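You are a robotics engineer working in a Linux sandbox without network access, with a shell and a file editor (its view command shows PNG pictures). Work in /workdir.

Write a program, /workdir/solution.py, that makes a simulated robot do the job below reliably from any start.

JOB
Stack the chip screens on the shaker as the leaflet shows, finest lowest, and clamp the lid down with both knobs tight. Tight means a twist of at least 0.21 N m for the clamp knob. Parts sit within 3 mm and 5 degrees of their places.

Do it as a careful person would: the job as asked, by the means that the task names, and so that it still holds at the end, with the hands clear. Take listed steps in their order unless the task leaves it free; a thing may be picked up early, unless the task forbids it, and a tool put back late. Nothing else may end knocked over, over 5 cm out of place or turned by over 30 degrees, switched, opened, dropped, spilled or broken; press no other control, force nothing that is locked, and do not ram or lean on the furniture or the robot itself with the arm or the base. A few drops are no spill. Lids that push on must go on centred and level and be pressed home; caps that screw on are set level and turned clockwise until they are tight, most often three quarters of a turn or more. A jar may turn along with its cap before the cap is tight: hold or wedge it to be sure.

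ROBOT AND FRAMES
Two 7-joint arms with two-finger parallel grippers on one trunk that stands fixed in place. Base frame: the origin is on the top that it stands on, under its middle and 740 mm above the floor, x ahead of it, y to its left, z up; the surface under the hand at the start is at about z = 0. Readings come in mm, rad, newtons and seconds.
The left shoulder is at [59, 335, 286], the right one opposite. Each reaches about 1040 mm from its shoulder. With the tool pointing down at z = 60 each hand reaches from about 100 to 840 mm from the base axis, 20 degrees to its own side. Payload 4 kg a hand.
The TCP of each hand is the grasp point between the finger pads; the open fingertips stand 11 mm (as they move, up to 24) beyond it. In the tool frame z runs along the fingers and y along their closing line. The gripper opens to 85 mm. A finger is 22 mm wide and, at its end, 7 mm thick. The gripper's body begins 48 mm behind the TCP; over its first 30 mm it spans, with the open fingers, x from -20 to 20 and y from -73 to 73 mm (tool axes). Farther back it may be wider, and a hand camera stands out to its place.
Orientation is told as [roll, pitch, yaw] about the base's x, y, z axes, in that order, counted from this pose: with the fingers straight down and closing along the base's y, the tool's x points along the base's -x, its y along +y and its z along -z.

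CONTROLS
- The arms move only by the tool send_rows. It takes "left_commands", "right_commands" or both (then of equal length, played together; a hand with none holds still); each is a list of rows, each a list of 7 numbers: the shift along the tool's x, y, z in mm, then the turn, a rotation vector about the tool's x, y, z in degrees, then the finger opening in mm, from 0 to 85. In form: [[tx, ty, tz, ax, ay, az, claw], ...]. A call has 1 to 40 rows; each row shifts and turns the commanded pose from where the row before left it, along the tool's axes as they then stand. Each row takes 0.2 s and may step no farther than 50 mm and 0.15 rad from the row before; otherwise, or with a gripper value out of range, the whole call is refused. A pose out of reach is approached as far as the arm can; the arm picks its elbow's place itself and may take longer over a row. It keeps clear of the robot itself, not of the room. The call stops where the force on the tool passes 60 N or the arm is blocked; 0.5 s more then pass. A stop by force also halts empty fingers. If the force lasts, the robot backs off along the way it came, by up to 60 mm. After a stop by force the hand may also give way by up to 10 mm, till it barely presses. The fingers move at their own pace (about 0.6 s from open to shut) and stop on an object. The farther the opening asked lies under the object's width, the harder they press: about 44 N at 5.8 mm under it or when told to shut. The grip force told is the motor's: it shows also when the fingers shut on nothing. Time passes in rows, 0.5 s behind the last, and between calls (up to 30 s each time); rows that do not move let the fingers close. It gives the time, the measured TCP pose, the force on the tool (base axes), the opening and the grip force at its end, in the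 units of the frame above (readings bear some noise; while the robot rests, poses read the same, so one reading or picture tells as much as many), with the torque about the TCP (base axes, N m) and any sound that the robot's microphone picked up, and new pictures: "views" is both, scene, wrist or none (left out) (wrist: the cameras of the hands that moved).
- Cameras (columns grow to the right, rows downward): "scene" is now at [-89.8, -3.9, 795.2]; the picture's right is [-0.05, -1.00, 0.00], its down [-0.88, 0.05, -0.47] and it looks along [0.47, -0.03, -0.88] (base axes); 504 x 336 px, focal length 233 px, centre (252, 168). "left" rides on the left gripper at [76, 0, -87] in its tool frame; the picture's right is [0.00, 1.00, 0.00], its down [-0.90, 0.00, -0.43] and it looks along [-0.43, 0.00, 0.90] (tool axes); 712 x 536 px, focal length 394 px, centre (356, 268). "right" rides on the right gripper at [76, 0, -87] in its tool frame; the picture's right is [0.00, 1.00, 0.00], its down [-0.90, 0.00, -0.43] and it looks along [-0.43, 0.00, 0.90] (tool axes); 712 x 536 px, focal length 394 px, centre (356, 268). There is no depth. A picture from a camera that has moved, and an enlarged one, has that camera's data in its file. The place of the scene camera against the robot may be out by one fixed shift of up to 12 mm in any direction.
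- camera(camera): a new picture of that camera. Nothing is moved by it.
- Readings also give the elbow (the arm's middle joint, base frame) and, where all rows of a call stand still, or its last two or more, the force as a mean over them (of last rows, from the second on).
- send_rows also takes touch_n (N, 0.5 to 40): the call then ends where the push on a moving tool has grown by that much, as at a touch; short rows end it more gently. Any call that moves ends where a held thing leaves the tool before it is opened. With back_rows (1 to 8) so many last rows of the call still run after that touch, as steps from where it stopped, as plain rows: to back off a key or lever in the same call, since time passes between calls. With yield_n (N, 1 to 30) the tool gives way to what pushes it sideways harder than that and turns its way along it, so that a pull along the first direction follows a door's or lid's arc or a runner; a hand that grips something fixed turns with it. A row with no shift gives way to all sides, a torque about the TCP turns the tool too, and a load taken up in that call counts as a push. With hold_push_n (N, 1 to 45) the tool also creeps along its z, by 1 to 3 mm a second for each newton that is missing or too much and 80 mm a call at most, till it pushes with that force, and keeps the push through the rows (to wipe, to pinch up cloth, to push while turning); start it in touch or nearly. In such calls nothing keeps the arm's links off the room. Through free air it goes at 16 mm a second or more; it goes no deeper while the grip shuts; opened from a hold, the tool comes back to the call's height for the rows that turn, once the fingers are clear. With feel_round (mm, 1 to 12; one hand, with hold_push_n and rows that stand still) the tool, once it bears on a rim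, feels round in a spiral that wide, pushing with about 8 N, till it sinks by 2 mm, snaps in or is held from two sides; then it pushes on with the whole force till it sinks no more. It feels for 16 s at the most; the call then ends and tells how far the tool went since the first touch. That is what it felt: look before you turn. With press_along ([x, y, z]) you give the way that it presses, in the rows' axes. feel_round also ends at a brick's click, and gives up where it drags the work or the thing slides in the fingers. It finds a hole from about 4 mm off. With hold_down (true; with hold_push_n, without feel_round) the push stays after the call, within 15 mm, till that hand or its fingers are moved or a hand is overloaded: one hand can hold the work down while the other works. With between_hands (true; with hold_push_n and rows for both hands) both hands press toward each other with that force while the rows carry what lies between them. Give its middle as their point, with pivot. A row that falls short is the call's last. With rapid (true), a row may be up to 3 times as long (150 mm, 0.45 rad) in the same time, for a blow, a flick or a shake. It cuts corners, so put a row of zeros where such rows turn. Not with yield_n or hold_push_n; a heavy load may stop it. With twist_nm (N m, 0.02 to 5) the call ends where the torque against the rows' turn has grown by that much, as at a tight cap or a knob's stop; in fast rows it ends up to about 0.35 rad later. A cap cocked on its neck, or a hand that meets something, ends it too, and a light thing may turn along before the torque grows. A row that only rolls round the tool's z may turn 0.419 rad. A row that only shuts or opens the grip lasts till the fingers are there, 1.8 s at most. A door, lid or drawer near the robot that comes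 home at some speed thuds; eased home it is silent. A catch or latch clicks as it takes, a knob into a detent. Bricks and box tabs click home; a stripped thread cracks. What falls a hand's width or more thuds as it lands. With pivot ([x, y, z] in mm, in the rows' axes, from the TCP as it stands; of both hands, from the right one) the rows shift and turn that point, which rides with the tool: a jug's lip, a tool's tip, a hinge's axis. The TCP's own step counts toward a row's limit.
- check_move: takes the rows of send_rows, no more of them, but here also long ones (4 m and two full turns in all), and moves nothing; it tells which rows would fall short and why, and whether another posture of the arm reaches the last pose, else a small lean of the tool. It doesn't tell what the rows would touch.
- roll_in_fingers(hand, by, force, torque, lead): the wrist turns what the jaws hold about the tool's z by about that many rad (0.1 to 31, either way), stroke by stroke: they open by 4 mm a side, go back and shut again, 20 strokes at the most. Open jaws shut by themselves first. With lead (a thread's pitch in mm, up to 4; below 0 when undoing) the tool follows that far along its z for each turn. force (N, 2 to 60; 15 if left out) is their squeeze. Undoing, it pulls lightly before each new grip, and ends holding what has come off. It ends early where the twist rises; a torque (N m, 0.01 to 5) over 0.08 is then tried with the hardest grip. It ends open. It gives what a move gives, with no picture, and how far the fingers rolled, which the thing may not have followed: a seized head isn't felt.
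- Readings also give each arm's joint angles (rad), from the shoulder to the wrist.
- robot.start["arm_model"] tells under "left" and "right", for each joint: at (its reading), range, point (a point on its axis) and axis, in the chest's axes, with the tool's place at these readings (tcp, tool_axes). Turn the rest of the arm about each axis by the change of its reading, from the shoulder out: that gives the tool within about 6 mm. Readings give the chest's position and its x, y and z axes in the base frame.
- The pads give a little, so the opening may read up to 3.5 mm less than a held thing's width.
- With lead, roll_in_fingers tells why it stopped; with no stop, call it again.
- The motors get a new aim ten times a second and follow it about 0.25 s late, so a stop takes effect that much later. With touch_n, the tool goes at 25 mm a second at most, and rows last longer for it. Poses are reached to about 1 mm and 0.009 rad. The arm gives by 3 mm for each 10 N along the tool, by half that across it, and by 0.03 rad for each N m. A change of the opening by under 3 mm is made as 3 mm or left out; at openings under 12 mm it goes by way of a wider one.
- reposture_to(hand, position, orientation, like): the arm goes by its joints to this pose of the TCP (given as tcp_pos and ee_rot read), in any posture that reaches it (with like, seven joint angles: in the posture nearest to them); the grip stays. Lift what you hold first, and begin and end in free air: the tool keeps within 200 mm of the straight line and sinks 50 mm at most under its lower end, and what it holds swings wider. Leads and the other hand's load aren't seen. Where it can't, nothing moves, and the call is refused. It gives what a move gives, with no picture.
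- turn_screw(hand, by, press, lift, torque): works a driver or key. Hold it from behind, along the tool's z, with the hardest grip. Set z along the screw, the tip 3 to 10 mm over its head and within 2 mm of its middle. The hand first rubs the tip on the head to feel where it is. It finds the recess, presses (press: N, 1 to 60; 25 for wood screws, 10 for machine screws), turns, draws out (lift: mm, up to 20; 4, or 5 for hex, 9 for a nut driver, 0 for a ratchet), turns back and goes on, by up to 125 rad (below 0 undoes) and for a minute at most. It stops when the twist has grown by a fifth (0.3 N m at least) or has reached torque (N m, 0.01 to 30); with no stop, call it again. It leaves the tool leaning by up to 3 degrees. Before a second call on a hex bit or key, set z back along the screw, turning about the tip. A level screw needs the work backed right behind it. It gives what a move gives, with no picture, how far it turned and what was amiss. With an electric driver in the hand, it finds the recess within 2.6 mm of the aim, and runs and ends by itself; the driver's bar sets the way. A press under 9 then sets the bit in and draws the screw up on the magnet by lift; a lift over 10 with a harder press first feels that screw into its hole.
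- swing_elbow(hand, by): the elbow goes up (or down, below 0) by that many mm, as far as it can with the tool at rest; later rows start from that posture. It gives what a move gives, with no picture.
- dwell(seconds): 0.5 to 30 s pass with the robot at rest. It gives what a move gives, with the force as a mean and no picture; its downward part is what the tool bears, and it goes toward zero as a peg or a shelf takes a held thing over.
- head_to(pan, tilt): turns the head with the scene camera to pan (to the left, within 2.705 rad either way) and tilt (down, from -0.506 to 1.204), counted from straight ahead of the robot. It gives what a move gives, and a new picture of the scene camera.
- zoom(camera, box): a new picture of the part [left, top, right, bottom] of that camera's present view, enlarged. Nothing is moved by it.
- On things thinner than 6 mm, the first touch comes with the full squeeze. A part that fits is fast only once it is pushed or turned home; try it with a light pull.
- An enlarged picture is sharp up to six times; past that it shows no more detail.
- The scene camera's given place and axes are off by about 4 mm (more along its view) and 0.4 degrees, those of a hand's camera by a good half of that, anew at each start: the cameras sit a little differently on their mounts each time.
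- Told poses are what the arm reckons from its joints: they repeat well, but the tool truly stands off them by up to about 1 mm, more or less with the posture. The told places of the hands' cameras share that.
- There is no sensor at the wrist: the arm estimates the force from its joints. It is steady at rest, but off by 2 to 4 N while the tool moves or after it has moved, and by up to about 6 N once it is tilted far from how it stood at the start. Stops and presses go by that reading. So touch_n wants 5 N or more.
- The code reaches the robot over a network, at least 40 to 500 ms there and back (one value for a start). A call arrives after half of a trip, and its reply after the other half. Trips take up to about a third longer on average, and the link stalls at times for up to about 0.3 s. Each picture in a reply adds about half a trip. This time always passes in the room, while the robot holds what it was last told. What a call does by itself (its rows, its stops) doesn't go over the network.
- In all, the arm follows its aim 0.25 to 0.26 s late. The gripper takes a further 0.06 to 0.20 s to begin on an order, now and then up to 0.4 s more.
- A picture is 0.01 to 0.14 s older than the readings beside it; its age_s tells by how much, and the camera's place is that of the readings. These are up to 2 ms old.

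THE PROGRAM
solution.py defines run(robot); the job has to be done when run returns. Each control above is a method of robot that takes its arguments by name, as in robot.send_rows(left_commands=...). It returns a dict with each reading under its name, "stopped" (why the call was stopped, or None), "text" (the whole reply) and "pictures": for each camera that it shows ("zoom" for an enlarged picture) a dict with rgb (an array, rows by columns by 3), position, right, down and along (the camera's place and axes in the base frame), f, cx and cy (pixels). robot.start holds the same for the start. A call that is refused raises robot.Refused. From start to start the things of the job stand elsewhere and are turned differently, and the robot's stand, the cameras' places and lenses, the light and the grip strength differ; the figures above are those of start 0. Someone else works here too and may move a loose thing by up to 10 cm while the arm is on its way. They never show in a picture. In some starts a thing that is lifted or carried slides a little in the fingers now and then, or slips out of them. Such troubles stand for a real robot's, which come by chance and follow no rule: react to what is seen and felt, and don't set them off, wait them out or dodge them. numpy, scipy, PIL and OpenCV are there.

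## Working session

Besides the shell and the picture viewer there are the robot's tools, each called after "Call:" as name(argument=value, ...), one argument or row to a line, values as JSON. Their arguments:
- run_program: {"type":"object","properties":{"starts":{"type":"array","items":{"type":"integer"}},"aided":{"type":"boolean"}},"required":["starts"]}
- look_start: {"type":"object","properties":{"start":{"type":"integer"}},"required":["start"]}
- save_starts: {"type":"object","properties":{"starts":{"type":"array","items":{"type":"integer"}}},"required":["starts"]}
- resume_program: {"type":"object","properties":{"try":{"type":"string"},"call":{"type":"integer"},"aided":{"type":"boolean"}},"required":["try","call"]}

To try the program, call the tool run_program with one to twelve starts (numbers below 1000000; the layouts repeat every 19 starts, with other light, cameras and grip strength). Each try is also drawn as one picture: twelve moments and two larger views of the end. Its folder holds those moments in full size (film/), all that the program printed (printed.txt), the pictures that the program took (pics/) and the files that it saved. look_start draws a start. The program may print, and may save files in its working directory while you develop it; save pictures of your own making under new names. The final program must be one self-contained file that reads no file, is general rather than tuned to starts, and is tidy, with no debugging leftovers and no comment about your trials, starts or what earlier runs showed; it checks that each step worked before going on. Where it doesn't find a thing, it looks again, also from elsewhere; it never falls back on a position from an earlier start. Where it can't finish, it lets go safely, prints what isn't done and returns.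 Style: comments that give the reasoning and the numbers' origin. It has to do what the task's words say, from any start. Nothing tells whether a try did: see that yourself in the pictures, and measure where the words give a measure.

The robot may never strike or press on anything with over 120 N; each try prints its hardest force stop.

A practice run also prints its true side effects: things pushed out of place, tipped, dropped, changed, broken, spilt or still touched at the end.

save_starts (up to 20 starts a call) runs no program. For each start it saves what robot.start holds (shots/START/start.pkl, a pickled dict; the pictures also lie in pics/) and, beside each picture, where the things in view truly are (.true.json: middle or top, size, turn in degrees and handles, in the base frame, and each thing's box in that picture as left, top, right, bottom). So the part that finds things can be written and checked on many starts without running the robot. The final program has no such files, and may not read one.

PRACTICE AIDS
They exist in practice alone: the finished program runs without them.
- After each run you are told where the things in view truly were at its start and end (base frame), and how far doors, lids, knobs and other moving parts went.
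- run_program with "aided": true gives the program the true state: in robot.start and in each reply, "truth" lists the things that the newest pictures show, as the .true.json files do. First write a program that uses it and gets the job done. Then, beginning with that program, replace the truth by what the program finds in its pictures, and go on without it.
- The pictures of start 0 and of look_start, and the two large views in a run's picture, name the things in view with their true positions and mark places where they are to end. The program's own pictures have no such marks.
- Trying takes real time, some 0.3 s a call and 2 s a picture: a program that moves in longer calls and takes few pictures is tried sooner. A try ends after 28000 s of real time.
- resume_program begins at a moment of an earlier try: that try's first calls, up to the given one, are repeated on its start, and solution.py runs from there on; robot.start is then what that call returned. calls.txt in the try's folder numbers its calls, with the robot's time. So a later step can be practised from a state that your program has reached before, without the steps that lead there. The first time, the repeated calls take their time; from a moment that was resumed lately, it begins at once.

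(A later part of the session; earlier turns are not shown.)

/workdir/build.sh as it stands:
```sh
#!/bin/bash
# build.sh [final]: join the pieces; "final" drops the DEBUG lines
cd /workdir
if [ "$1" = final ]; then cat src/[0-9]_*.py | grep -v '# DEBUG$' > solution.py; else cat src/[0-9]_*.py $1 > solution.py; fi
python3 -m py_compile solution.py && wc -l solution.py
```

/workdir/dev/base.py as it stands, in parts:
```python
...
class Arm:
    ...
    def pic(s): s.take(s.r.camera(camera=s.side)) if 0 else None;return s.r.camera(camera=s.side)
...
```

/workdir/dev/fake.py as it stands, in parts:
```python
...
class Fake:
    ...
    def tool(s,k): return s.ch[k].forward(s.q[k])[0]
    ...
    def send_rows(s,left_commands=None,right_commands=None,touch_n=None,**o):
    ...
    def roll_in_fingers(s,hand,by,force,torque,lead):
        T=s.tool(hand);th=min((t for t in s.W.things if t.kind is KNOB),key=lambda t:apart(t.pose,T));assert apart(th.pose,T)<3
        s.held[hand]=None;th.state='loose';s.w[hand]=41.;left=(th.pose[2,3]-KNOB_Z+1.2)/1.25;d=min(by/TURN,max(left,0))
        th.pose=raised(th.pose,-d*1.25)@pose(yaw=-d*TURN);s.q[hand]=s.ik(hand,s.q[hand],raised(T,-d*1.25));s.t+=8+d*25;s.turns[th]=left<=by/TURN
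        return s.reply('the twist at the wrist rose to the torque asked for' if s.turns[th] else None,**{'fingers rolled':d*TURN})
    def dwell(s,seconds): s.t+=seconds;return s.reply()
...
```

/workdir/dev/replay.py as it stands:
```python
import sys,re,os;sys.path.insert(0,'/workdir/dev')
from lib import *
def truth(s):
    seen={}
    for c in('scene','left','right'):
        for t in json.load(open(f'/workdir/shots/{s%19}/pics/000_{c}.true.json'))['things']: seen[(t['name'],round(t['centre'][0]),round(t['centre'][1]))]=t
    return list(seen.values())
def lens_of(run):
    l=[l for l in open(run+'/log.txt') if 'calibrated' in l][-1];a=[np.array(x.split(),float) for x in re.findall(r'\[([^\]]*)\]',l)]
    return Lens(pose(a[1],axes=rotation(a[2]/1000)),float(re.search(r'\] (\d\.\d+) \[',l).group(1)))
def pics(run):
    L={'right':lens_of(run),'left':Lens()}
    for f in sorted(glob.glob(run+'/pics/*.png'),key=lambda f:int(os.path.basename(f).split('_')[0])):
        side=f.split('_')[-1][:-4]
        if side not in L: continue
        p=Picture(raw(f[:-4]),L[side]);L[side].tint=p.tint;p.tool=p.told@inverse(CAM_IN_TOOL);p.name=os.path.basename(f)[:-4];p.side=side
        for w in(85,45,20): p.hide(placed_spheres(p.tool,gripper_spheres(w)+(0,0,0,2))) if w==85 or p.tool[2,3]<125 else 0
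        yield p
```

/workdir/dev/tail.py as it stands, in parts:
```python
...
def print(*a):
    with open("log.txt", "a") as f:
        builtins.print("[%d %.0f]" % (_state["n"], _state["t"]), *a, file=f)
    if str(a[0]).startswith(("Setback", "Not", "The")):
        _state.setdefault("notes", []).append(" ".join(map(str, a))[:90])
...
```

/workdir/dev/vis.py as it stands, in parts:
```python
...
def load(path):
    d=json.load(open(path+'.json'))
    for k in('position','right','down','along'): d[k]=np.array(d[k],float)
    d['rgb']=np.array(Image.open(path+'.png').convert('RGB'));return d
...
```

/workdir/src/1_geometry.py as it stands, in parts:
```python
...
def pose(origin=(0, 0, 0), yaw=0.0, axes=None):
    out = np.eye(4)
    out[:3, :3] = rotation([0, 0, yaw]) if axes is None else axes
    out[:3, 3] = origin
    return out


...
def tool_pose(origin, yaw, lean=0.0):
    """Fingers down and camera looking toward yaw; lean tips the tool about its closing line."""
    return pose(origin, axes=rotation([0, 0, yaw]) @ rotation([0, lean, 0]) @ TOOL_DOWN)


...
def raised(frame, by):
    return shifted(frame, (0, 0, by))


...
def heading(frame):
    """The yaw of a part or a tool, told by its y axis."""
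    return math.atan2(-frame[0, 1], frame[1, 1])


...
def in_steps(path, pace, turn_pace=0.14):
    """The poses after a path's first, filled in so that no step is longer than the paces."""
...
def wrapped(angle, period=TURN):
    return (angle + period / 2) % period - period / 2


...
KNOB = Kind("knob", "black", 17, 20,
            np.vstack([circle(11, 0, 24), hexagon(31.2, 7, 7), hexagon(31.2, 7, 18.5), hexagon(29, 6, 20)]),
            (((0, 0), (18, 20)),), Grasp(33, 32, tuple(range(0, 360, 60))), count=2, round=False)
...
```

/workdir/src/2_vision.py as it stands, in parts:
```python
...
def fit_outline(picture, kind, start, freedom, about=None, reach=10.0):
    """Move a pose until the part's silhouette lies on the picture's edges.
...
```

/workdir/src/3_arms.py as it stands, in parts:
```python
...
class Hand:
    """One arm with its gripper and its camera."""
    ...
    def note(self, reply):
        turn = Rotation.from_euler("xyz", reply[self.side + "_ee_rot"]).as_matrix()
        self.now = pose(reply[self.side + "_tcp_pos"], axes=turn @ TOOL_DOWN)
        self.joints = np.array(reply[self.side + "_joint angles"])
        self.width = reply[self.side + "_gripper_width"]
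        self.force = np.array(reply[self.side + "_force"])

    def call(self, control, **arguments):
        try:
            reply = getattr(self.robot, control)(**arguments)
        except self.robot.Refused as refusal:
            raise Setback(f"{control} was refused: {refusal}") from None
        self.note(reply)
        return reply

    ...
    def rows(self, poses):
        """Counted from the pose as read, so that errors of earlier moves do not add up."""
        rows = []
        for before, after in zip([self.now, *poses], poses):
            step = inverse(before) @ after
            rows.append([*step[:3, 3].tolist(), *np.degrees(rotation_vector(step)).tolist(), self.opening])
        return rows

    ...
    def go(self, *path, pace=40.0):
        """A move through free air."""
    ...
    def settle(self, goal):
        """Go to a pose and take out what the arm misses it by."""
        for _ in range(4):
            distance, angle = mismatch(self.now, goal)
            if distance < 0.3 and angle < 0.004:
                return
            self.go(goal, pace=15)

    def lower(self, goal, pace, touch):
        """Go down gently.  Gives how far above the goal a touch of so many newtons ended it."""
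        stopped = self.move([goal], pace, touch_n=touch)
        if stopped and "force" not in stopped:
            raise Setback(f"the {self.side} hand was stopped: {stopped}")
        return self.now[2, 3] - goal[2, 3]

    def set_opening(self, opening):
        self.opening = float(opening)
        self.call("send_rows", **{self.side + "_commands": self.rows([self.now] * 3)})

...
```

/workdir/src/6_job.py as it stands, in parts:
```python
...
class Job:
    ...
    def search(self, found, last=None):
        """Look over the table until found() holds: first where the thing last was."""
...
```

```bash
cd /workdir && cat runs/016_start*/log.txt | grep "   grip" | awk 'NR%2==1' | python3 -c "
import sys,re,numpy as np
for l in sys.stdin:
    a=[np.array(x.split(),float) for x in re.findall(r'\[([^\]]*)\]',l)]
    if np.abs(a[1]).max()>3 or np.abs(a[2]).max()>3: print(l.strip()[:120])
"; head -c 1500 runs/016_start14/calls.txt | head -8; ls runs/016_start14 | head
```

```text
[421 844]    grip knob 32.8 [ 1.8  1.2 -3.1] [ 0.  -0.1 -0.2] s1.00 v0.61 e0.06
[245 538]    grip clamp bar 26.0 [0.1 0.1 3.6] [ 0.  -1.6 -0.1] s0.76 v0.49 e0.18
[37 124]    grip catch pan 3.3 [-3.1 -3.   2.6] [ 0.2 -0.1  1.4] s0.81 v0.44 e0.04
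[271 524]    grip lid 25.5 [ 0.  -0.1  3.2] [0.1 0.1 0.8] s0.99 v0.62 e0.10
[463 981]    grip knob 33.2 [-3.6 -1.6  5.4] [-0.1  0.1  0.1] s0.93 v0.70 e0.07
[70 160]    grip blue screen 4.4 [-4.  -0.3  0.3] [-0.2 -0.1 -1.6] s0.84 v0.44 e0.15
[242 438]    grip clamp bar 26.0 [ 0.2  4.  -0.7] [-0.  -0.5 -0. ] s0.83 v0.52 e0.18
[225 387]    grip lid 25.5 [ 0.7 -3.4 -1.3] [-0.  -0.   0.6] s0.93 v0.61 e0.10
[313 540]    grip washer 22.8 [ 2.8 -3.7 -2.1] [-0.  -0.4 -0.3] s1.00 v0.75 e0.07
1 6.3 s send_rows
2 9.6 s send_rows
3 9.8 s camera
4 15.3 s send_rows
5 15.5 s camera
6 22.1 s send_rows
7 36.5 s reposture_to
8 38.2 s send_rows
calls.txt
film
film.png
log.txt
pics
printed.txt
solution.py
```

```bash
cd /workdir && cat runs/016_start14/printed.txt | cut -c1-400 | head; sed -n '/rolled 0.07/,$p' runs/016_start14/log.txt | wc -l; for d in runs/016_start{7,10,11,13,14,15,17,18} runs/015*; do echo -n "$d: "; grep "  rolled" $d/log.txt | sed -E 's/.*rolled ([0-9.]+) (None|the twist|it turns too hard, or the strokes slip, at about [0-9.]+|.{10}).*/\1\2/; s/None//; s/the twist/T/; s/it turns.*about /H/' | tr '\n' ' '; echo; done; grep -c . runs/016_start14/calls.txt; grep -n "roll_in" runs/016_start14/calls.txt | tail -12
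```

```text
real 1593 s, cpu 110; 1 notes: Setback: the clamp bar slipped out (stopped in row 6 (right hand): the held thing left the
26
runs/016_start7: 2.0 2.0 0.85 2.0 2.0 1.21 0.67 0.67 0.53T 0.34T 0.0T 
runs/016_start10: 2.0 2.0 0.41 2.0 2.0 1.29 0.67 0.67 0.67 0.44T 0.56T 0.01T 
runs/016_start11: 2.0 2.0 0.74 2.0 2.0 1.24 0.67 0.67 0.56H0.26 0.42T 0.07T 
runs/016_start13: 2.0 2.0 0.96 2.0 2.0 0.63 0.67 0.67 0.56H0.32 0.48H0.23 0.0T 
runs/016_start14: 2.0 2.0 1.0 2.0 2.0 0.42 0.67 0.67 0.67 0.67 0.07T 0.67 0.67 0.67 0.67 0.05T 0.04T 0.0T 
runs/016_start15: 2.0 2.0 0.84 2.0 2.0 0.44 0.67 0.67 0.56H0.28 0.67 0.06T 0.37T 0.05T 
runs/016_start17: 2.0 2.0 0.53 2.0 2.0 0.6 0.67 0.67 0.67 0.67 0.36H0.34 0.11T 0.0T 
runs/016_start18: 2.0 2.0 0.85 2.0 2.0 0.09 0.67 0.67 0.67 0.67 0.26T 0.36H0.37 0.06T 
runs/015_start0: 
runs/015_start2: 2.0 2.0 0.37 2.0 2.0 0.5 0.67 0.67 0.67 0.67 0.31H0.29 0.14T 0.38T 0.0T 
runs/015_start3: 
runs/015_start4: 
runs/015_start5: 
runs/015_start6: 
686
529:529 1224.7 s roll_in_fingers
543:543 1262.1 s roll_in_fingers
557:557 1301.6 s roll_in_fingers
571:571 1340.1 s roll_in_fingers
585:585 1371.9 s roll_in_fingers
599:599 1428.2 s roll_in_fingers
611:611 1487.3 s roll_in_fingers
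625:625 1535.3 s roll_in_fingers
639:639 1577.3 s roll_in_fingers
653:653 1607.5 s roll_in_fingers
666:666 1635.7 s roll_in_fingers
680:680 1665.0 s roll_in_fingers
```

```bash
cd /workdir && grep -h -c SOUND runs/*/log.txt | sort | uniq -c; cat > /tmp/k.py <<'E'
import sys;sys.path.insert(0,'/workdir/dev')
from replay import *
run='/workdir/runs/016_start14';L=lens_of(run)
fs=sorted(glob.glob(run+'/pics/*right.png'),key=lambda f:int(os.path.basename(f).split('_')[0]))[-27:]
for f in fs:
    p=pic(f[:-4],53,L.mount,None,L.zoom);y=p.tool[1,3];y=147 if y>60 else -17
    fit=max((fit_outline(p,KNOB,pose((415,y,227),t),(.5,.5,6,.03,.03,.3),reach=5) for t in(-.35,0,.35)),key=lambda f:f.merit)
    print(os.path.basename(f),y,fit.pose[:3,3].round(1),'yaw %.1f'%(np.degrees(heading(fit.pose))%60),'tool %.1f'%np.degrees(heading(p.tool)),'s%.2f'%fit.support)
E
python3 /tmp/k.py; cat dev/base.py | head -40
```

```text
     18 0
542_right.png -17 [415. -17. 227.] yaw 39.9 tool -39.9 s0.00
549_right.png 147 [415.1 147.  228.5] yaw 52.6 tool -60.1 s0.03
573_right.png 147 [415.1 147.1 228.5] yaw 29.4 tool 87.6 s1.00
575_right.png -17 [415.1 -17.  227.5] yaw 2.2 tool 178.7 s0.97
588_right.png -17 [415.1 -16.9 227. ] yaw 3.6 tool 122.6 s0.90
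590_right.png 147 [415.1 147.1 228.5] yaw 29.7 tool 148.0 s1.00
602_right.png 147 [415.1 147.1 227.7] yaw 30.3 tool 88.9 s1.00
604_right.png -17 [415.3 -16.9 227.3] yaw 3.7 tool 122.7 s0.90
617_right.png -17 [415.  -16.9 226.5] yaw 16.0 tool 63.0 s0.82
619_right.png 147 [415.1 147.1 227.7] yaw 30.5 tool 148.8 s0.99
631_right.png 147 [415.2 147.1 226.8] yaw 30.6 tool 90.1 s1.00
633_right.png -17 [415.1 -16.9 226.1] yaw 16.2 tool 123.1 s0.89
646_right.png -17 [415.  -16.8 225.3] yaw 56.8 tool 160.4 s0.99
648_right.png 147 [415.1 147.  226.9] yaw 31.4 tool 150.1 s1.00
658_right.png 147 [415.1 147.2 226.9] yaw 0.6 tool 83.1 s1.00
660_right.png -17 [415.  -16.9 225.8] yaw 56.3 tool 160.0 s0.96
673_right.png -17 [415.  -16.8 225.7] yaw 52.4 tool 159.3 s0.97
675_right.png 147 [415.1 147.3 225.9] yaw 0.3 tool 142.9 s0.97
687_right.png 147 [415.1 147.  227.3] yaw 0.7 tool 61.1 s0.99
689_right.png -17 [414.9 -16.9 225.6] yaw 53.2 tool 159.6 s0.94
702_right.png -17 [415.1 -16.9 226.2] yaw 46.4 tool 113.2 s0.84
704_right.png 147 [415.1 146.9 226.1] yaw 0.8 tool -178.8 s0.99
715_right.png 147 [415.  147.1 225.9] yaw 1.9 tool 163.8 s0.97
717_right.png -17 [415.1 -16.9 225.7] yaw 49.4 tool 172.6 s0.97
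729_right.png -17 [415.1 -16.8 225.7] yaw 46.2 tool 151.4 s0.92
731_right.png 147 [415.  147.1 226. ] yaw 1.6 tool 164.0 s0.99
744_right.png 147 [415.  147.2 226.1] yaw 1.1 tool 163.5 s0.99
import numpy as np, cv2, pickle, math
from scipy.spatial.transform import Rotation as Rot
np.set_printoptions(precision=2,suppress=True,linewidth=170)
R0=np.diag([-1.,1.,-1.])
def rot_of(rpy): return Rot.from_euler('xyz',rpy).as_matrix()@R0
def down(yaw,pitch=0.,roll=0.): return Rot.from_euler('z',yaw).as_matrix()@Rot.from_euler('xy',[roll,pitch]).as_matrix()@R0
def rodr(a,t):
    K=np.array([[0,-a[2],a[1]],[a[2],0,-a[0]],[-a[1],a[0],0]]);return np.eye(3)+np.sin(t)*K+(1-np.cos(t))*K@K
class Kin:
    def __init__(s,st,side):
        m=st['arm_model'][side];s.at=np.array(m['at']);s.rng=np.array(m['range']);c=np.array(st['chest position'])
        s.pt=np.array(m['point'])+c;s.ax=np.array(m['axis']);s.ax/=np.linalg.norm(s.ax,axis=1)[:,None];s.tcp=np.array(m['tcp'])+c;s.R=np.array(m['tool_axes']).T
    def fk(s,q):
        R=np.eye(3);t=np.zeros(3);P=[];A=[]
        for i in range(7):
            P.append(R@s.pt[i]+t);A.append(R@s.ax[i]);r=rodr(s.ax[i],q[i]-s.at[i]);t=R@(s.pt[i]-r@s.pt[i])+t;R=R@r
        return R@s.tcp+t,R@s.R,np.array(P),np.array(A)
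    def step(s,q,p,R):
        for _ in range(4):
            p0,R0_,P,A=s.fk(q);J=np.vstack([np.cross(A,p0-P).T/300,A.T])
            e=np.r_[(p-p0)/300,Rot.from_matrix(R@R0_.T).as_rotvec()]
            q=q+(J.T@np.linalg.solve(J@J.T+1e-6*np.eye(6),e))
        return q
class Arm:
    def __init__(s,robot,side):
        s.r=robot;s.side=side;s.claw=85.;s.take(robot.start);s.sync()
        s.kin=Kin(robot.start,side) if 'arm_model' in robot.start else None
    def take(s,o):
        s.o=o;s.mp=np.array(o[s.side+'_tcp_pos']);s.mR=rot_of(o[s.side+'_ee_rot']);s.q=np.array(o[s.side+'_joint angles']);return o
    def sync(s): s.p=s.mp.copy();s.R=s.mR.copy()
    def rows(s,p,R,claw=None,step=45.,ang=0.14):
        if claw is not None: s.claw=claw
        p=np.array(p,float);rv=Rot.from_matrix(s.R.T@R).as_rotvec()
        n=max(1,int(math.ceil(max(np.linalg.norm(p-s.p)/step,np.linalg.norm(rv)/ang))))
        d=(p-s.p)/n;out=[];q=s.q
        for i in range(n):
            out.append([*map(float,s.R.T@d),*map(float,np.degrees(rv/n)),float(s.claw)])
            s.R=s.R@Rot.from_rotvec(rv/n).as_matrix()
            if s.kin:
                q=s.kin.step(q,s.p+d*(i+1),s.R);assert (q>s.kin.rng[:,0]).all() and (q<s.kin.rng[:,1]).all(),(p,q)
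```

```bash
cd /workdir && sed -n 519,525p runs/016_start14/calls.txt; cp -r src /tmp/src_016; cat > dev/exp_twist.py <<'E'


import builtins
def print(*a):
    with open("log.txt", "a") as f: builtins.print(*a, file=f)
class H(Hand):
    def __init__(s, robot):
        s.robot, s.side, s.opening = robot, "right", 53.0
        s.note(robot.start)
def run(robot):
    h = H(robot); print(list(robot.start))
    K = {"A": [np.array([415.05, -16.9, 229.0]), 182.2], "B": [np.array([415.1, 147.1, 229.0]), 149.4]}
    for rnd, name in enumerate("ABABABAB"):
        p, yaw = K[name]
        tool = tool_pose(p + (0, 0, 32), math.radians(yaw))
        h.opening = 53.0
        h.go(raised(tool, 70), pace=20); robot.camera(camera="right")
        h.settle(raised(tool, 30)); h.lower(tool, 4, 8); h.settle(tool)
        r0 = h.call("dwell", seconds=0.5)
        h.set_opening(0)
        r = h.call("dwell", seconds=0.5)
        print(name, "open", r0["right_torque"], "shut", r["right_torque"], h.force, h.width, r["right_finger_force"], "j7", h.joints[6])
        z0, turned, out = r["right_torque"][2], 0, []
        for k in range(12):
            r = h.call("send_rows", right_commands=[[0, 0, 1.25 / 72, 0, 0, 5, 0]] * 3 + [[0] * 6 + [0]] * 3)
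            turned += 15
            out.append("%d:%.2f/%.1f" % (turned, r["right_torque"][2] - z0, h.width))
            if "sound" in r["text"].lower() or r["stopped"]: print(r["text"][:400])
            if r["right_torque"][2] - z0 > 0.55: break
        print("  ", " ".join(out), h.force, h.now[:3, 3])
        h.set_opening(53)
        r = h.call("dwell", seconds=0.5); print("   after", r["right_torque"][2] - z0)
        h.go(raised(h.now, 70), pace=20); robot.camera(camera="right")
        h.go(pose(h.now[:3, 3], axes=tool_pose((0, 0, 0), math.radians(yaw - turned / 2)).copy()[:3, :3]), pose(h.now[:3, 3], axes=tool[:3, :3]))
        p[2] -= turned / 360 * 1.25; K[name][1] = yaw - (turned + 30) % 60 + 30
E
./build.sh dev/exp_twist.py
```

```text
519 1189.5 s send_rows
520 1191.2 s send_rows
521 1191.4 s camera
522 1194.9 s send_rows
523 1195.1 s camera
524 1196.8 s send_rows
525 1197.9 s send_rows
1742 solution.py
```

Call:
resume_program(
  try="016_start14",
  call=522,
)

```text
start 14: the program crashed; ended at 1290 s after 60 calls; force stops 0; side effects: none; picture: runs/017_start14/film.png
truly, at the start (base frame, mm): catch pan middle [369.0, 482.0, 18.0], turned -105.0 degrees; blue screen middle [242.0, -408.0, 18.0], turned 141.0 degrees; green screen middle [363.0, 282.0, 18.0], turned -108.0 degrees; yellow screen middle [419.0, -294.0, 18.0], turned 3.0 degrees; red screen middle [198.0, 378.0, 18.0], turned -177.0 degrees; screen lid middle [358.0, -119.0, 15.0], turned -84.0 degrees; clamp bar middle [181.0, 84.0, 6.0], turned 23.0 degrees; nylon washer middle [580.0, 369.0, 3.0], turned -44.0 degrees; nylon washer middle [248.0, 264.0, 3.0], turned -59.0 degrees; clamp knob middle [210.0, -44.0, 10.0], turned 9.0 degrees; clamp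 knob middle [224.0, -137.0, 10.0], turned -41.0 degrees; leaflet middle [634.0, -135.0, 133.0], turned -90.0 degrees
truly, at the end (base frame, mm): catch pan middle [416.0, 65.0, 58.0], turned 45.0 degrees; blue screen middle [415.0, 65.0, 86.0], turned -90.0 degrees; green screen middle [416.0, 65.0, 114.0], turned -90.0 degrees; yellow screen middle [415.0, 65.0, 142.0], turned -90.0 degrees; red screen middle [415.0, 64.0, 170.0], turned -89.0 degrees; screen lid middle [415.0, 65.0, 195.0], turned -80.0 degrees; clamp bar middle [415.0, 65.0, 216.0], turned 90.0 degrees; nylon washer middle [415.0, 147.0, 225.0], turned -22.0 degrees; nylon washer middle [415.0, -17.0, 225.0], turned -66.0 degrees; clamp knob middle [415.0, -17.0, 238.0], turned -177.0 degrees; clamp knob middle [415.0, 147.0, 239.0], turned 23.0 degrees; leaflet middle [634.0, -135.0, 133.0], turned -90.0 degrees
Traceback (most recent call last):
  File "solution.py", line 1740, in run
    h.go(raised(h.now, 70), pace=20); robot.camera(camera="right")
    ~~~~^^^^^^^^^^^^^^^^^^^^^^^^^^^^
  File "solution.py", line 839, in go
    raise Setback(f"the {self.side} hand fell {distance:.0f} mm short")
<run_path>.Setback: the right hand fell 63 mm short
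```

```bash
cd /workdir; cat runs/017_start14/log.txt | cut -c1-330
```

```text
['stopped', 'text', 't', 'left_tcp_pos', 'left_ee_rot', 'left_force', 'left_torque', 'left_gripper_width', 'left_finger_force', 'left_joint angles', 'left_elbow', 'right_tcp_pos', 'right_ee_rot', 'right_force', 'right_torque', 'right_gripper_width', 'right_finger_force', 'right_joint angles', 'right_elbow', "right joints allow a
A open [-0.02, -0.11, 0.03] shut [-0.01, -0.09, 0.01] [-0.9  0.7  1. ] 32.8 20.6 j7 -0.651
   15:0.02/32.8 30:-0.06/32.8 45:0.06/32.8 60:-0.03/32.8 75:-0.08/32.8 90:-0.09/32.8 105:-0.05/32.8 120:-0.02/32.8 135:0.00/32.8 150:-0.11/32.8 165:-0.03/32.8 180:-0.01/32.8 [-0.5 -1.8  1.3] [415.1 -16.8 261.4]
   after 0.0
B open [-0.05, -0.05, 0.02] shut [-0.06, -0.03, 0.01] [-1.   0.5  0.1] 32.8 20.7 j7 -1.086
   15:-0.07/32.8 30:-0.03/32.8 45:-0.09/32.8 60:-0.06/32.8 75:-0.19/32.8 90:-0.09/32.8 105:0.02/32.8 120:0.03/32.8 135:0.08/32.8 150:0.08/32.8 165:0.06/32.8 180:0.04/32.8 [ 3.5 10.4  2.7] [414.5 146.8 261.4]
   after 0.07
```

```bash
cd /workdir && head -1 runs/017_start14/log.txt | cut -c300-900; tail -5 runs/017_start14/calls.txt; python3 - <<'E'
s=open('/workdir/dev/exp_twist.py').read()
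s=s.replace('''        h.go(raised(h.now, 70), pace=20); robot.camera(camera="right")
''','''        r = h.call("send_rows", right_commands=h.rows(in_steps([h.now, raised(h.now, 50)], 20))); robot.camera(camera="right")
        if rnd < 2: print(r["text"])
''').replace('h.go(raised(tool, 70), pace=20)','h.go(raised(tool, 50), pace=20)')
open('/workdir/dev/exp_twist.py','w').write(s)
E
./build.sh dev/exp_twist.py
```

```text
t_elbow', "right joints allow a turn about the tool's z of", 'chest position', 'chest axes', 'head pan, tilt', 'pictures', 'arm_model']
578 1284.3 s send_rows
579 1285.2 s send_rows
580 1287.4 s send_rows
581 1288.6 s dwell
582 1289.5 s send_rows
1743 solution.py
```

Call:
resume_program(
  try="016_start14",
  call=522,
)

```text
start 14: the program ran to its end; ended at 1595 s after 244 calls; force stops 0; side effects: none; picture: runs/018_start14/film.png
truly, at the start (base frame, mm): catch pan middle [369.0, 482.0, 18.0], turned -105.0 degrees; blue screen middle [242.0, -408.0, 18.0], turned 141.0 degrees; green screen middle [363.0, 282.0, 18.0], turned -108.0 degrees; yellow screen middle [419.0, -294.0, 18.0], turned 3.0 degrees; red screen middle [198.0, 378.0, 18.0], turned -177.0 degrees; screen lid middle [358.0, -119.0, 15.0], turned -84.0 degrees; clamp bar middle [181.0, 84.0, 6.0], turned 23.0 degrees; nylon washer middle [580.0, 369.0, 3.0], turned -44.0 degrees; nylon washer middle [248.0, 264.0, 3.0], turned -59.0 degrees; clamp knob middle [210.0, -44.0, 10.0], turned 9.0 degrees; clamp knob middle [224.0, -137.0, 10.0], turned -41.0 degrees; leaflet middle [634.0, -135.0, 133.0], turned -90.0 degrees
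truly, at the end (base frame, mm): catch pan middle [416.0, 65.0, 58.0], turned 45.0 degrees; blue screen middle [416.0, 65.0, 86.0], turned -90.0 degrees; green screen middle [416.0, 65.0, 114.0], turned -90.0 degrees; yellow screen middle [415.0, 65.0, 142.0], turned -90.0 degrees; red screen middle [415.0, 64.0, 170.0], turned -89.0 degrees; screen lid middle [416.0, 64.0, 195.0], turned -80.0 degrees; clamp bar middle [415.0, 65.0, 216.0], turned 90.0 degrees; nylon washer middle [415.0, 146.0, 225.0], turned -22.0 degrees; clamp knob middle [415.0, 147.0, 238.0], turned 21.0 degrees; leaflet middle [634.0, -135.0, 133.0], turned -90.0 degrees
```

```bash
cd /workdir && tail -n +2 runs/018_start14/log.txt | cut -c1-300 | grep -v "^left\|^chest\|^head"
```

```text
A open [0.12, -0.11, 0.02] shut [0.06, -0.02, -0.07] [-0.2 -0.1  0.9] 32.8 21.0 j7 -0.663
   15:0.12/32.8 30:-0.03/32.8 45:-0.02/32.8 60:0.11/32.8 75:0.01/32.8 90:0.02/32.8 105:-0.01/32.8 120:0.10/32.8 135:0.05/32.8 150:-0.02/32.8 165:0.05/32.8 180:0.10/32.8 [ 3.6 -1.4  1.2] [415.1 -17.1 261.4]
   after 0.13
t: 1240.2
right_tcp_pos: [415.1, -16.5, 311.3]
right_ee_rot: [-0.003, -0.002, 0.033]
right_force: [0.2, 1.3, 0.8]
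right_torque: [-0.16, 0.12, 0.02]
right_gripper_width: 53.2
right_finger_force: 0.0
right_joint angles: [1.463, 0.876, 1.721, 1.368, -0.897, 1.812, -3.063]
right_elbow: [108.1, -5.9, 550.0]
right joints allow a turn about the tool's z of: [0.0, -6.283]
B open [0.05, -0.1, 0.03] shut [0.05, -0.1, 0.03] [-1.3  0.   1.5] 32.8 21.1 j7 -1.096
   15:-0.05/32.8 30:0.08/32.8 45:0.08/32.8 60:-0.08/32.8 75:-0.07/32.8 90:-0.09/32.8 105:0.02/32.8 120:0.02/32.8 135:0.02/32.8 150:0.04/32.8 165:0.03/32.8 180:0.02/32.8 [ 3.2 12.8  2.5] [414.2 146.5 260.8]
   after 0.03
t: 1289.2
right_tcp_pos: [414.2, 141.8, 267.5]
right_ee_rot: [0.014, -0.018, 0.386]
right_force: [-0.3, 0.8, 0.6]
right_torque: [-0.01, 0.02, -0.12]
right_gripper_width: 53.2
right_finger_force: 0.0
right_joint angles: [1.398, 1.19, 1.916, 1.002, -1.426, 2.039, -3.053]
right_elbow: [141.9, 54.9, 436.0]
right hand out of reach, approached as far as the arm can: row 1 (row 1: joint 6, 7 at its end (1 is at the shoulder); short by 9.0 mm and 0.0 rad)
right joints allow a turn about the tool's z of: [0.0, -6.109]
A open [0.08, -0.07, -0.01] shut [-0.1, 0.02, -0.01] [-0.1  0.7  0.8] 32.8 20.9 j7 -0.126
   15:-0.10/32.8 30:0.01/32.8 45:-0.05/32.8 60:-0.03/32.8 75:0.11/32.8 90:-0.01/32.8 105:0.04/32.8 120:0.07/32.8 135:-0.07/32.8 150:-0.02/32.8 165:0.03/32.8 180:0.01/32.8 [-0.3 -0.5 -2.1] [415.5 -16.7 260. ]
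   after -0.049999999999999996
B open [-0.11, -0.25, 0.03] shut [-0.14, -0.24, 0.04] [-1.   1.3  2.3] 32.8 20.5 j7 -1.056
   15:-0.03/32.8 30:-0.06/32.8 45:-0.04/32.8 60:0.08/32.8 75:-0.01/32.8 90:-0.05/32.8 105:0.05/32.8 120:0.01/32.8 135:0.10/32.8 150:0.08/32.8 165:0.07/32.8 180:-0.09/32.8 [ 3.2 12.9  2.8] [414.  146.3 259.8]
   after -0.12
A open [0.04, -0.09, 0.11] shut [0.1, -0.11, 0.11] [-0.4  0.3  0.7] 32.8 21.1 j7 -0.12
   15:-0.08/32.8 30:-0.02/32.8 45:0.04/32.8 60:0.01/32.8 75:-0.03/32.8 90:0.01/32.8 105:0.06/32.8 120:0.01/32.8 135:0.04/31.9 150:0.03/31.9 165:0.18/31.9 180:0.13/31.9 [-0.8 -0.9  0. ] [414.4 -16.8 260. ]
   after -0.08
B open [-0.01, 0.07, -0.02] shut [0.08, -0.07, -0.07] [0.9 2.1 0.5] 32.8 21.0 j7 -1.051
   15:0.15/32.8 30:0.02/32.8 45:0.08/32.8 60:0.09/32.8 75:0.14/32.8 90:0.11/32.8 105:0.08/32.8 120:0.03/32.8 135:0.15/32.8 150:0.14/32.8 165:0.16/32.8 180:0.22/32.8 [ 2.8 15.1  2.4] [413.4 146.  259.4]
   after 0.2
A open [0.21, -0.08, 0.12] shut [0.04, -0.05, -0.03] [-1.   1.2 -0.4] 31.9 20.9 j7 -0.112
   15:0.35/31.9 30:0.29/31.9 45:0.20/32.8 60:0.33/31.9 75:0.25/32.8 90:0.31/31.9 105:0.14/32.8 120:0.18/31.9 135:0.10/32.8 150:0.43/31.9 165:0.14/32.8 180:0.18/31.9 [-0.6  0.3  4.3] [415.3 -16.9 259.8]
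   after 0.009999999999999998
B open [-0.11, 0.01, 0.09] shut [0.0, -0.01, 0.02] [-0.4  0.5  1.1] 32.8 20.6 j7 -1.049
   15:0.00/32.8 30:0.09/32.8 45:0.14/32.8 60:0.08/32.8 75:0.04/32.8 90:0.09/32.8 105:0.14/32.8 120:0.00/32.8 135:0.17/32.8 150:0.15/32.8 165:0.09/32.8 180:0.07/32.8 [1.5 9.8 0.3] [414.2 146.6 258.5]
   after 0.030000000000000002
```

View /workdir/runs/018_start14/film.png

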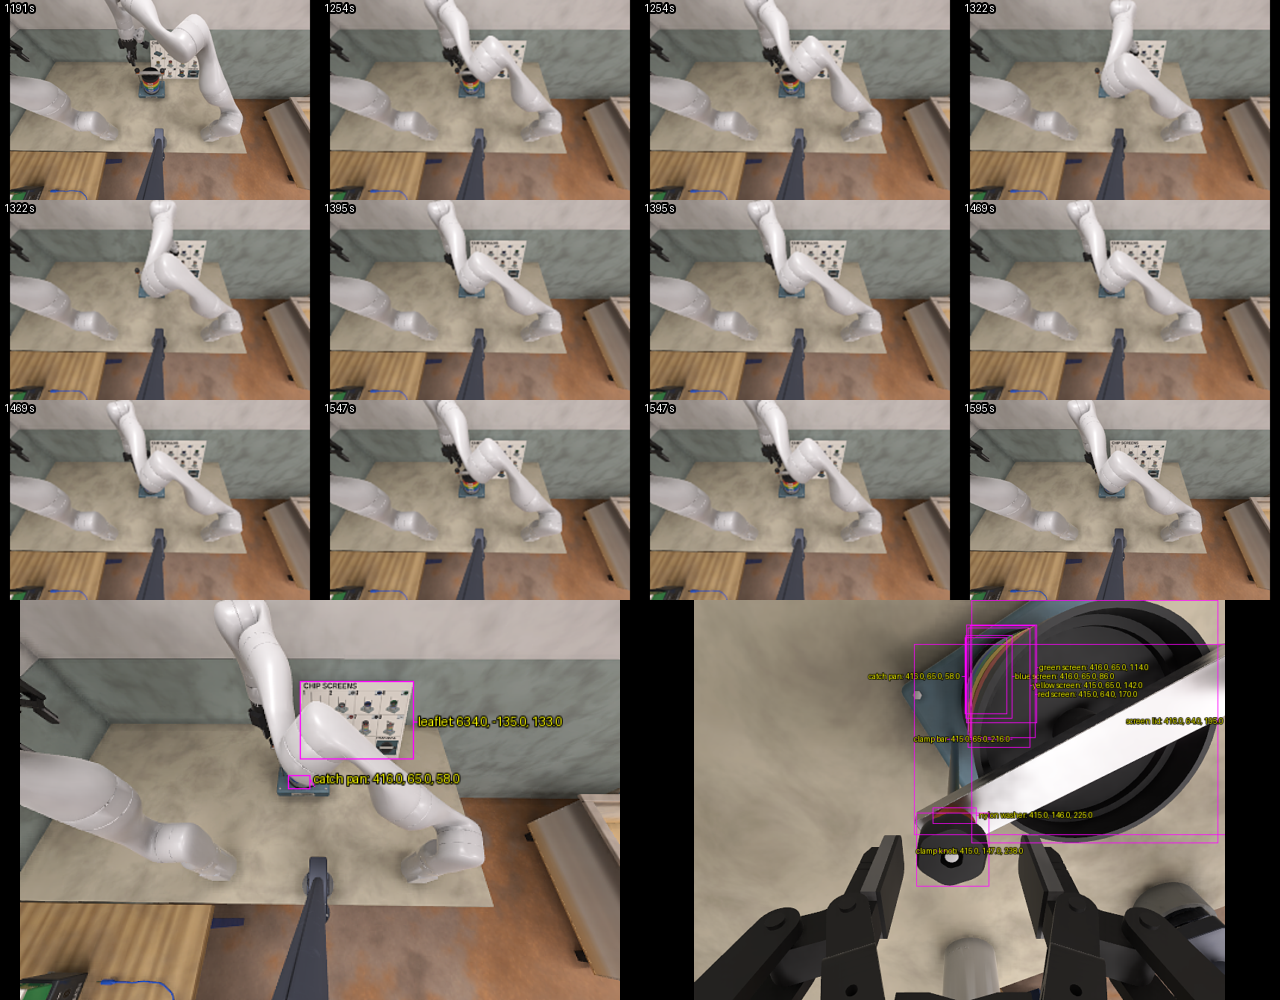

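```bash
cd /workdir && cat > solution.py <<'E'
import numpy as np
def run(robot):
    row=lambda w:[[0,0,0,0,0,0,w]]*5
    a=robot.send_rows(left_commands=row(0),right_commands=row(0))
    z=[[robot.dwell(seconds=s)["right_torque"][2] for _ in range(8)] for s in (0.5,4)]
    print("F",a["left_finger_force"],a["right_finger_force"],np.mean(z,1).round(3),np.std(z,1).round(3))
E
```

```text
(no output)
```

Call:
run_program(
  starts=[14,13,7,0],
)

```text
start 14: the program ran to its end; ended at 50 s after 17 calls; force stops 0; side effects: none; picture: runs/019_start14/film.png
truly, at the start (base frame, mm): catch pan middle [369.0, 482.0, 18.0], turned -105.0 degrees; blue screen middle [242.0, -408.0, 18.0], turned 141.0 degrees; green screen middle [363.0, 282.0, 18.0], turned -108.0 degrees; yellow screen middle [419.0, -294.0, 18.0], turned 3.0 degrees; red screen middle [198.0, 378.0, 18.0], turned -177.0 degrees; screen lid middle [358.0, -119.0, 15.0], turned -84.0 degrees; clamp bar middle [181.0, 84.0, 6.0], turned 23.0 degrees; nylon washer middle [580.0, 369.0, 3.0], turned -44.0 degrees; nylon washer middle [248.0, 264.0, 3.0], turned -59.0 degrees; clamp knob middle [210.0, -44.0, 10.0], turned 9.0 degrees; clamp knob middle [224.0, -137.0, 10.0], turned -41.0 degrees; leaflet middle [634.0, -135.0, 133.0], turned -90.0 degrees
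truly, at the end (base frame, mm): catch pan middle [369.0, 482.0, 18.0], turned -105.0 degrees; blue screen middle [242.0, -408.0, 18.0], turned 141.0 degrees; green screen middle [363.0, 282.0, 18.0], turned -108.0 degrees; yellow screen middle [419.0, -294.0, 18.0], turned 3.0 degrees; red screen middle [198.0, 378.0, 18.0], turned -177.0 degrees; screen lid middle [358.0, -119.0, 15.0], turned -84.0 degrees; clamp bar middle [181.0, 84.0, 6.0], turned 23.0 degrees; nylon washer middle [580.0, 369.0, 3.0], turned -44.0 degrees; nylon washer middle [248.0, 264.0, 3.0], turned -59.0 degrees; clamp knob middle [210.0, -44.0, 10.0], turned 9.0 degrees; clamp knob middle [224.0, -137.0, 10.0], turned -41.0 degrees; leaflet middle [634.0, -135.0, 133.0], turned -90.0 degrees
F 17.1 15.0 [ 0.001 -0.004] [0.003 0.005]

start 13: the program ran to its end; ended at 47 s after 17 calls; force stops 0; side effects: none; picture: runs/019_start13/film.png
truly, at the start (base frame, mm): catch pan middle [244.0, 239.0, 18.0], turned -172.0 degrees; blue screen middle [132.0, -582.0, 18.0], turned -63.0 degrees; green screen middle [320.0, 10.0, 18.0], turned -90.0 degrees; yellow screen middle [350.0, -583.0, 18.0], turned -53.0 degrees; red screen middle [156.0, 43.0, 18.0], turned 174.0 degrees; screen lid middle [419.0, -403.0, 15.0], turned 116.0 degrees; clamp bar middle [205.0, -311.0, 6.0], turned 118.0 degrees; nylon washer middle [223.0, -81.0, 3.0], turned 73.0 degrees; nylon washer middle [430.0, -3.0, 3.0], turned 50.0 degrees; clamp knob middle [262.0, -147.0, 10.0], turned 84.0 degrees; clamp knob middle [162.0, -106.0, 10.0], turned 92.0 degrees
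truly, at the end (base frame, mm): catch pan middle [244.0, 239.0, 18.0], turned -172.0 degrees; blue screen middle [132.0, -582.0, 18.0], turned -63.0 degrees; green screen middle [320.0, 10.0, 18.0], turned -90.0 degrees; yellow screen middle [350.0, -583.0, 18.0], turned -53.0 degrees; red screen middle [156.0, 43.0, 18.0], turned 174.0 degrees; screen lid middle [419.0, -403.0, 15.0], turned 116.0 degrees; clamp bar middle [205.0, -311.0, 6.0], turned 118.0 degrees; nylon washer middle [223.0, -81.0, 3.0], turned 73.0 degrees; nylon washer middle [430.0, -3.0, 3.0], turned 50.0 degrees; clamp knob middle [262.0, -147.0, 10.0], turned 84.0 degrees; clamp knob middle [162.0, -106.0, 10.0], turned 92.0 degrees
F 16.4 15.4 [0.004 0.01 ] [0.007 0.   ]

start 7: the program ran to its end; ended at 47 s after 17 calls; force stops 0; side effects: none; picture: runs/019_start7/film.png
truly, at the start (base frame, mm): catch pan middle [413.0, 272.0, 18.0], turned -158.0 degrees; blue screen middle [123.0, -461.0, 18.0], turned -100.0 degrees; green screen middle [429.0, 51.0, 18.0], turned 35.0 degrees; yellow screen middle [373.0, -579.0, 18.0], turned -49.0 degrees; red screen middle [230.0, 192.0, 18.0], turned 25.0 degrees; screen lid middle [413.0, -413.0, 15.0], turned 95.0 degrees; clamp bar middle [152.0, -67.0, 6.0], turned 73.0 degrees; nylon washer middle [522.0, -133.0, 3.0], turned -84.0 degrees; nylon washer middle [296.0, -156.0, 3.0], turned -40.0 degrees; clamp knob middle [265.0, -445.0, 10.0], turned 149.0 degrees; clamp knob middle [291.0, -296.0, 10.0], turned 137.0 degrees
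truly, at the end (base frame, mm): catch pan middle [413.0, 272.0, 18.0], turned -158.0 degrees; blue screen middle [123.0, -461.0, 18.0], turned -100.0 degrees; green screen middle [429.0, 51.0, 18.0], turned 35.0 degrees; yellow screen middle [373.0, -579.0, 18.0], turned -49.0 degrees; red screen middle [230.0, 192.0, 18.0], turned 25.0 degrees; screen lid middle [413.0, -413.0, 15.0], turned 95.0 degrees; clamp bar middle [152.0, -67.0, 6.0], turned 73.0 degrees; nylon washer middle [522.0, -133.0, 3.0], turned -84.0 degrees; nylon washer middle [296.0, -156.0, 3.0], turned -40.0 degrees; clamp knob middle [265.0, -445.0, 10.0], turned 149.0 degrees; clamp knob middle [291.0, -296.0, 10.0], turned 137.0 degrees
F 29.3 33.4 [-0.009 -0.016] [0.008 0.009]

start 0: the program ran to its end; ended at 50 s after 17 calls; force stops 0; side effects: none; picture: runs/019_start0/film.png
truly, at the start (base frame, mm): catch pan middle [498.0, 393.0, 18.0], turned 77.0 degrees; blue screen middle [190.0, -473.0, 18.0], turned -172.0 degrees; green screen middle [183.0, 166.0, 18.0], turned -101.0 degrees; yellow screen middle [386.0, -442.0, 18.0], turned 1.0 degrees; red screen middle [340.0, 415.0, 18.0], turned 93.0 degrees; screen lid middle [345.0, -255.0, 15.0], turned -70.0 degrees; clamp bar middle [219.0, 16.0, 6.0], turned -155.0 degrees; nylon washer middle [345.0, 144.0, 3.0], turned -48.0 degrees; nylon washer middle [527.0, 166.0, 3.0], turned 109.0 degrees; clamp knob middle [215.0, -127.0, 10.0], turned 149.0 degrees; clamp knob middle [121.0, -169.0, 10.0], turned 94.0 degrees
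truly, at the end (base frame, mm): catch pan middle [498.0, 393.0, 18.0], turned 77.0 degrees; blue screen middle [190.0, -473.0, 18.0], turned -172.0 degrees; green screen middle [183.0, 166.0, 18.0], turned -101.0 degrees; yellow screen middle [386.0, -442.0, 18.0], turned 1.0 degrees; red screen middle [340.0, 415.0, 18.0], turned 93.0 degrees; screen lid middle [345.0, -255.0, 15.0], turned -70.0 degrees; clamp bar middle [219.0, 16.0, 6.0], turned -155.0 degrees; nylon washer middle [345.0, 144.0, 3.0], turned -48.0 degrees; nylon washer middle [527.0, 166.0, 3.0], turned 109.0 degrees; clamp knob middle [215.0, -127.0, 10.0], turned 149.0 degrees; clamp knob middle [121.0, -169.0, 10.0], turned 94.0 degrees
F 34.1 35.6 [0.001 0.008] [0.009 0.011]
```

```bash
cd /workdir && cat > dev/exp_twist.py <<'E'


import builtins
def print(*a):
    with open("log.txt", "a") as f: builtins.print(*a, file=f)
def yaw_of(robot, y):
    t = [t for t in robot.camera(camera="right")["truth"] if "knob" in t["name"] and abs(t["centre"][1] - y) < 20]
    return t[0]["yaw"] if t else float("nan")
def stroke(h, robot, p, grip, height=32, steps=12, look=4):
    tool = tool_pose(p + (0, 0, height), math.radians(275))
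    h.opening = 53.0
    h.go(raised(h.now, 1), pose(raised(tool, 35)[:3, 3], axes=h.now[:3, :3]), raised(tool, 35), pace=20)
    h.lower(tool, 4, 8); h.settle(tool)
    y0 = yaw_of(robot, p[1]); h.set_opening(grip); T, Y, F = [], [], []
    for k in range(steps):
        r = h.call("send_rows", right_commands=[[0, 0, 0, 0, 0, 120 / steps / 2, grip]] * 2 + [[0] * 6 + [grip]] * 2)
        T.append(r["right_torque"][2]); F.append(h.force)
        if k % look == look - 1: Y.append(round(wrapped(y0 - yaw_of(robot, p[1]) - 60, 360) + 60))
    w, f = h.width, r["right_finger_force"]
    h.set_opening(53); h.go(raised(h.now, 35), pace=20)
    return np.array(T), Y, np.mean(F, 0).round(1), w, f
def run(robot):
    h = Hand(robot, "right"); h.opening = 53.0
    K = {"A": np.array([415.05, -16.9, 228.3]), "B": np.array([415.1, 147.1, 228.3])}
    for name in "AB" * 8:
        T, Y, F, w, f = stroke(h, robot, K[name], 0)
        K[name][2] -= Y[-1] / 360 * 1.25 if Y[-1] == Y[-1] else 0
        print(name, "T", T.reshape(3, 4).mean(1).round(2), "mean %.3f" % T.mean(), "turned", Y, F, w, f, K[name][2].round(2))
    for name, grip, height in [("A", 53, 32), ("A", 0, 32), ("A", 53, 32), ("A", 0, 26), ("A", 0, 38), ("B", 53, 32), ("B", 0, 32), ("B", 0, 26), ("B", 0, 38)]:
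        T, Y, F, w, f = stroke(h, robot, K[name], grip, height, 24, 24)
        print(name, grip, height, "mean %.3f sd %.3f" % (T.mean(), T.std()), "turned", Y, F, w, f)
E
./build.sh dev/exp_twist.py; python3 -c "
import json;print(json.load(open('/workdir/shots/14/pics/000_right.true.json'))['things'][0])"
```

```text
1738 solution.py
{'name': 'catch pan', 'centre': [369.0, 482.0, 18.0], 'size': [120.0, 120.0, 36.0], 'yaw': -105.0, 'tilt': 0, 'foot_top_z': [0.0, 36.0]}
```

Call:
resume_program(
  try="016_start14",
  call=522,
  aided=true,
)

```text
start 14: the program ran to its end; ended at 2270 s after 702 calls; force stops 0; side effects: none; picture: runs/020_start14/film.png
truly, at the start (base frame, mm): catch pan middle [369.0, 482.0, 18.0], turned -105.0 degrees; blue screen middle [242.0, -408.0, 18.0], turned 141.0 degrees; green screen middle [363.0, 282.0, 18.0], turned -108.0 degrees; yellow screen middle [419.0, -294.0, 18.0], turned 3.0 degrees; red screen middle [198.0, 378.0, 18.0], turned -177.0 degrees; screen lid middle [358.0, -119.0, 15.0], turned -84.0 degrees; clamp bar middle [181.0, 84.0, 6.0], turned 23.0 degrees; nylon washer middle [580.0, 369.0, 3.0], turned -44.0 degrees; nylon washer middle [248.0, 264.0, 3.0], turned -59.0 degrees; clamp knob middle [210.0, -44.0, 10.0], turned 9.0 degrees; clamp knob middle [224.0, -137.0, 10.0], turned -41.0 degrees; leaflet middle [634.0, -135.0, 133.0], turned -90.0 degrees
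truly, at the end (base frame, mm): catch pan middle [416.0, 65.0, 58.0], turned 45.0 degrees; blue screen middle [416.0, 65.0, 86.0], turned -90.0 degrees; green screen middle [416.0, 65.0, 114.0], turned -90.0 degrees; yellow screen middle [415.0, 65.0, 142.0], turned -90.0 degrees; red screen middle [415.0, 64.0, 170.0], turned -89.0 degrees; screen lid middle [416.0, 65.0, 195.0], turned -80.0 degrees; clamp bar middle [415.0, 65.0, 216.0], turned 90.0 degrees; nylon washer middle [415.0, 147.0, 225.0], turned -22.0 degrees; nylon washer middle [415.0, -17.0, 224.0], turned -67.0 degrees; clamp knob middle [415.0, -17.0, 237.0], turned -176.0 degrees; clamp knob middle [415.0, 147.0, 238.0], turned -59.0 degrees; leaflet middle [634.0, -135.0, 133.0], turned -90.0 degrees
```

```bash
cd /workdir && cat runs/020_start14/log.txt | cut -c1-200
```

```text
A T [ 0.   -0.03  0.03] mean 0.001 turned [40, 80, 121] [ 2.9 -0.4  1. ] 32.8 21.0 227.88
B T [ 0.05 -0.04  0.02] mean 0.008 turned [40, 80, 120] [ 0.  -0.5  0.7] 32.8 20.2 227.88
A T [0.07 0.06 0.02] mean 0.050 turned [40, 80, 120] [0.3 0.6 1.8] 32.8 20.6 227.46
B T [-0.02 -0.02  0.06] mean 0.006 turned [40, 80, 120] [1.5 0.9 1.1] 32.8 20.9 227.47
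A T [ 0.03  0.02 -0.01] mean 0.013 turned [40, 80, 120] [-0.3  0.1  0.8] 32.8 20.5 227.05
B T [-0.04 -0.04 -0.03] mean -0.033 turned [40, 80, 120] [-0.4 -0.2  0. ] 32.8 21.0 227.05
A T [0.1  0.15 0.18] mean 0.143 turned [40, 80, 117] [-0.8  1.   0.3] 32.8 20.7 226.64
B T [ 0.02  0.1  -0.02] mean 0.036 turned [40, 80, 119] [-0.5 -0.5  0. ] 32.8 20.1 226.64
A T [0.3  0.32 0.17] mean 0.263 turned [24, 47, 48] [-0.6  0.9  0.5] 31.9 21.0 226.47
B T [0.15 0.13 0.26] mean 0.180 turned [40, 79, 90] [0.7 0.6 0.6] 32.8 21.1 226.32
A T [0.08 0.2  0.12] mean 0.134 turned [0, 1, 1] [-0.  -0.4  0.7] 32.3 20.6 226.47
B T [0.21 0.24 0.24] mean 0.230 turned [0, 0, 0] [-0.1 -1.5  0.6] 32.8 20.5 226.32
A T [0.18 0.04 0.16] mean 0.124 turned [0, 1, 1] [0.2 0.7 0.3] 32.3 21.0 226.47
B T [0.25 0.19 0.26] mean 0.233 turned [0, 0, 0] [-0.6 -0.   0.6] 32.8 20.9 226.32
A T [0.25 0.29 0.16] mean 0.233 turned [1, 2, 2] [-1.1 -0.6  0.4] 32.3 20.2 226.46
B T [0.15 0.23 0.25] mean 0.210 turned [0, 0, 0] [-0.3 -0.8  0.4] 32.8 21.0 226.32
A 53 32 mean 0.024 sd 0.068 turned [0] [-0.4 -0.   0.3] 52.8 0.1
A 0 32 mean 0.226 sd 0.107 turned [3] [-0.3 -0.1  0.8] 32.8 20.7
A 53 32 mean 0.014 sd 0.049 turned [0] [-0.2 -0.   1. ] 52.8 0.1
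A 0 26 mean 0.212 sd 0.116 turned [4] [-0.2 -0.3  0.5] 32.8 20.6
A 0 38 mean 0.243 sd 0.117 turned [3] [-0.6 -0.1  0.9] 32.8 20.8
B 53 32 mean 0.015 sd 0.050 turned [0] [-0.8  0.1  0.4] 53.2 0.1
B 0 32 mean 0.262 sd 0.125 turned [0] [-1.1 -0.8  0.8] 32.8 20.6
B 0 26 mean 0.298 sd 0.108 turned [0] [ 0.2 -1.3  1.1] 32.8 21.0
B 0 38 mean 0.234 sd 0.108 turned [0] [-0.4 -0.7  0.8] 32.8 21.0
```

```bash
cd /workdir && cat > /tmp/m.py <<'E'
import sys;sys.path.insert(0,'/workdir/dev')
from replay import *
tiles=[]
for s in (7,10,11,13,14,15,17,18):
    run=f'/workdir/runs/016_start{s}';best=None
    lf=[l for l in open(run+'/log.txt') if 'found' in l][0];x,y=map(float,re.search(r"'leaflet', ([-\d.]+), ([-\d.]+)",l if 0 else lf).groups())
    C=np.array([[x+146,y+210,265],[x+146,y-210,265],[x,y-210,0],[x,y+210,0]],float)
    for f in glob.glob(run+'/pics/*right.png')[:60]:
        d=json.load(open(f[:-4]+'.json'));R=np.array([d['right'],d['down'],d['along']]);l=(C-d['position'])@R.T
        if (l[:,2]<30).any(): continue
        px=l[:,:2]/l[:,2:]*d['f']+(356,268);inn=cv2.intersectConvexConvex(px.astype(np.float32),np.float32([[0,0],[712,0],[712,400],[0,400]]))[0]
        sc=inn*(inn/cv2.contourArea(px.astype(np.float32)))**4
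        if best is None or sc>best[0]: best=(sc,f,px)
    H=cv2.getPerspectiveTransform(best[2].astype(np.float32),np.float32([[0,0],[420,0],[420,300],[0,300]]))
    tiles.append(cv2.warpPerspective(np.array(Image.open(best[1]).convert('RGB')),H,(420,300)))
Image.fromarray(np.vstack([np.hstack(tiles[:4]),np.hstack(tiles[4:])])).save('/tmp/leaf.png')
E
python3 /tmp/m.py
```

```text
(no output)
```

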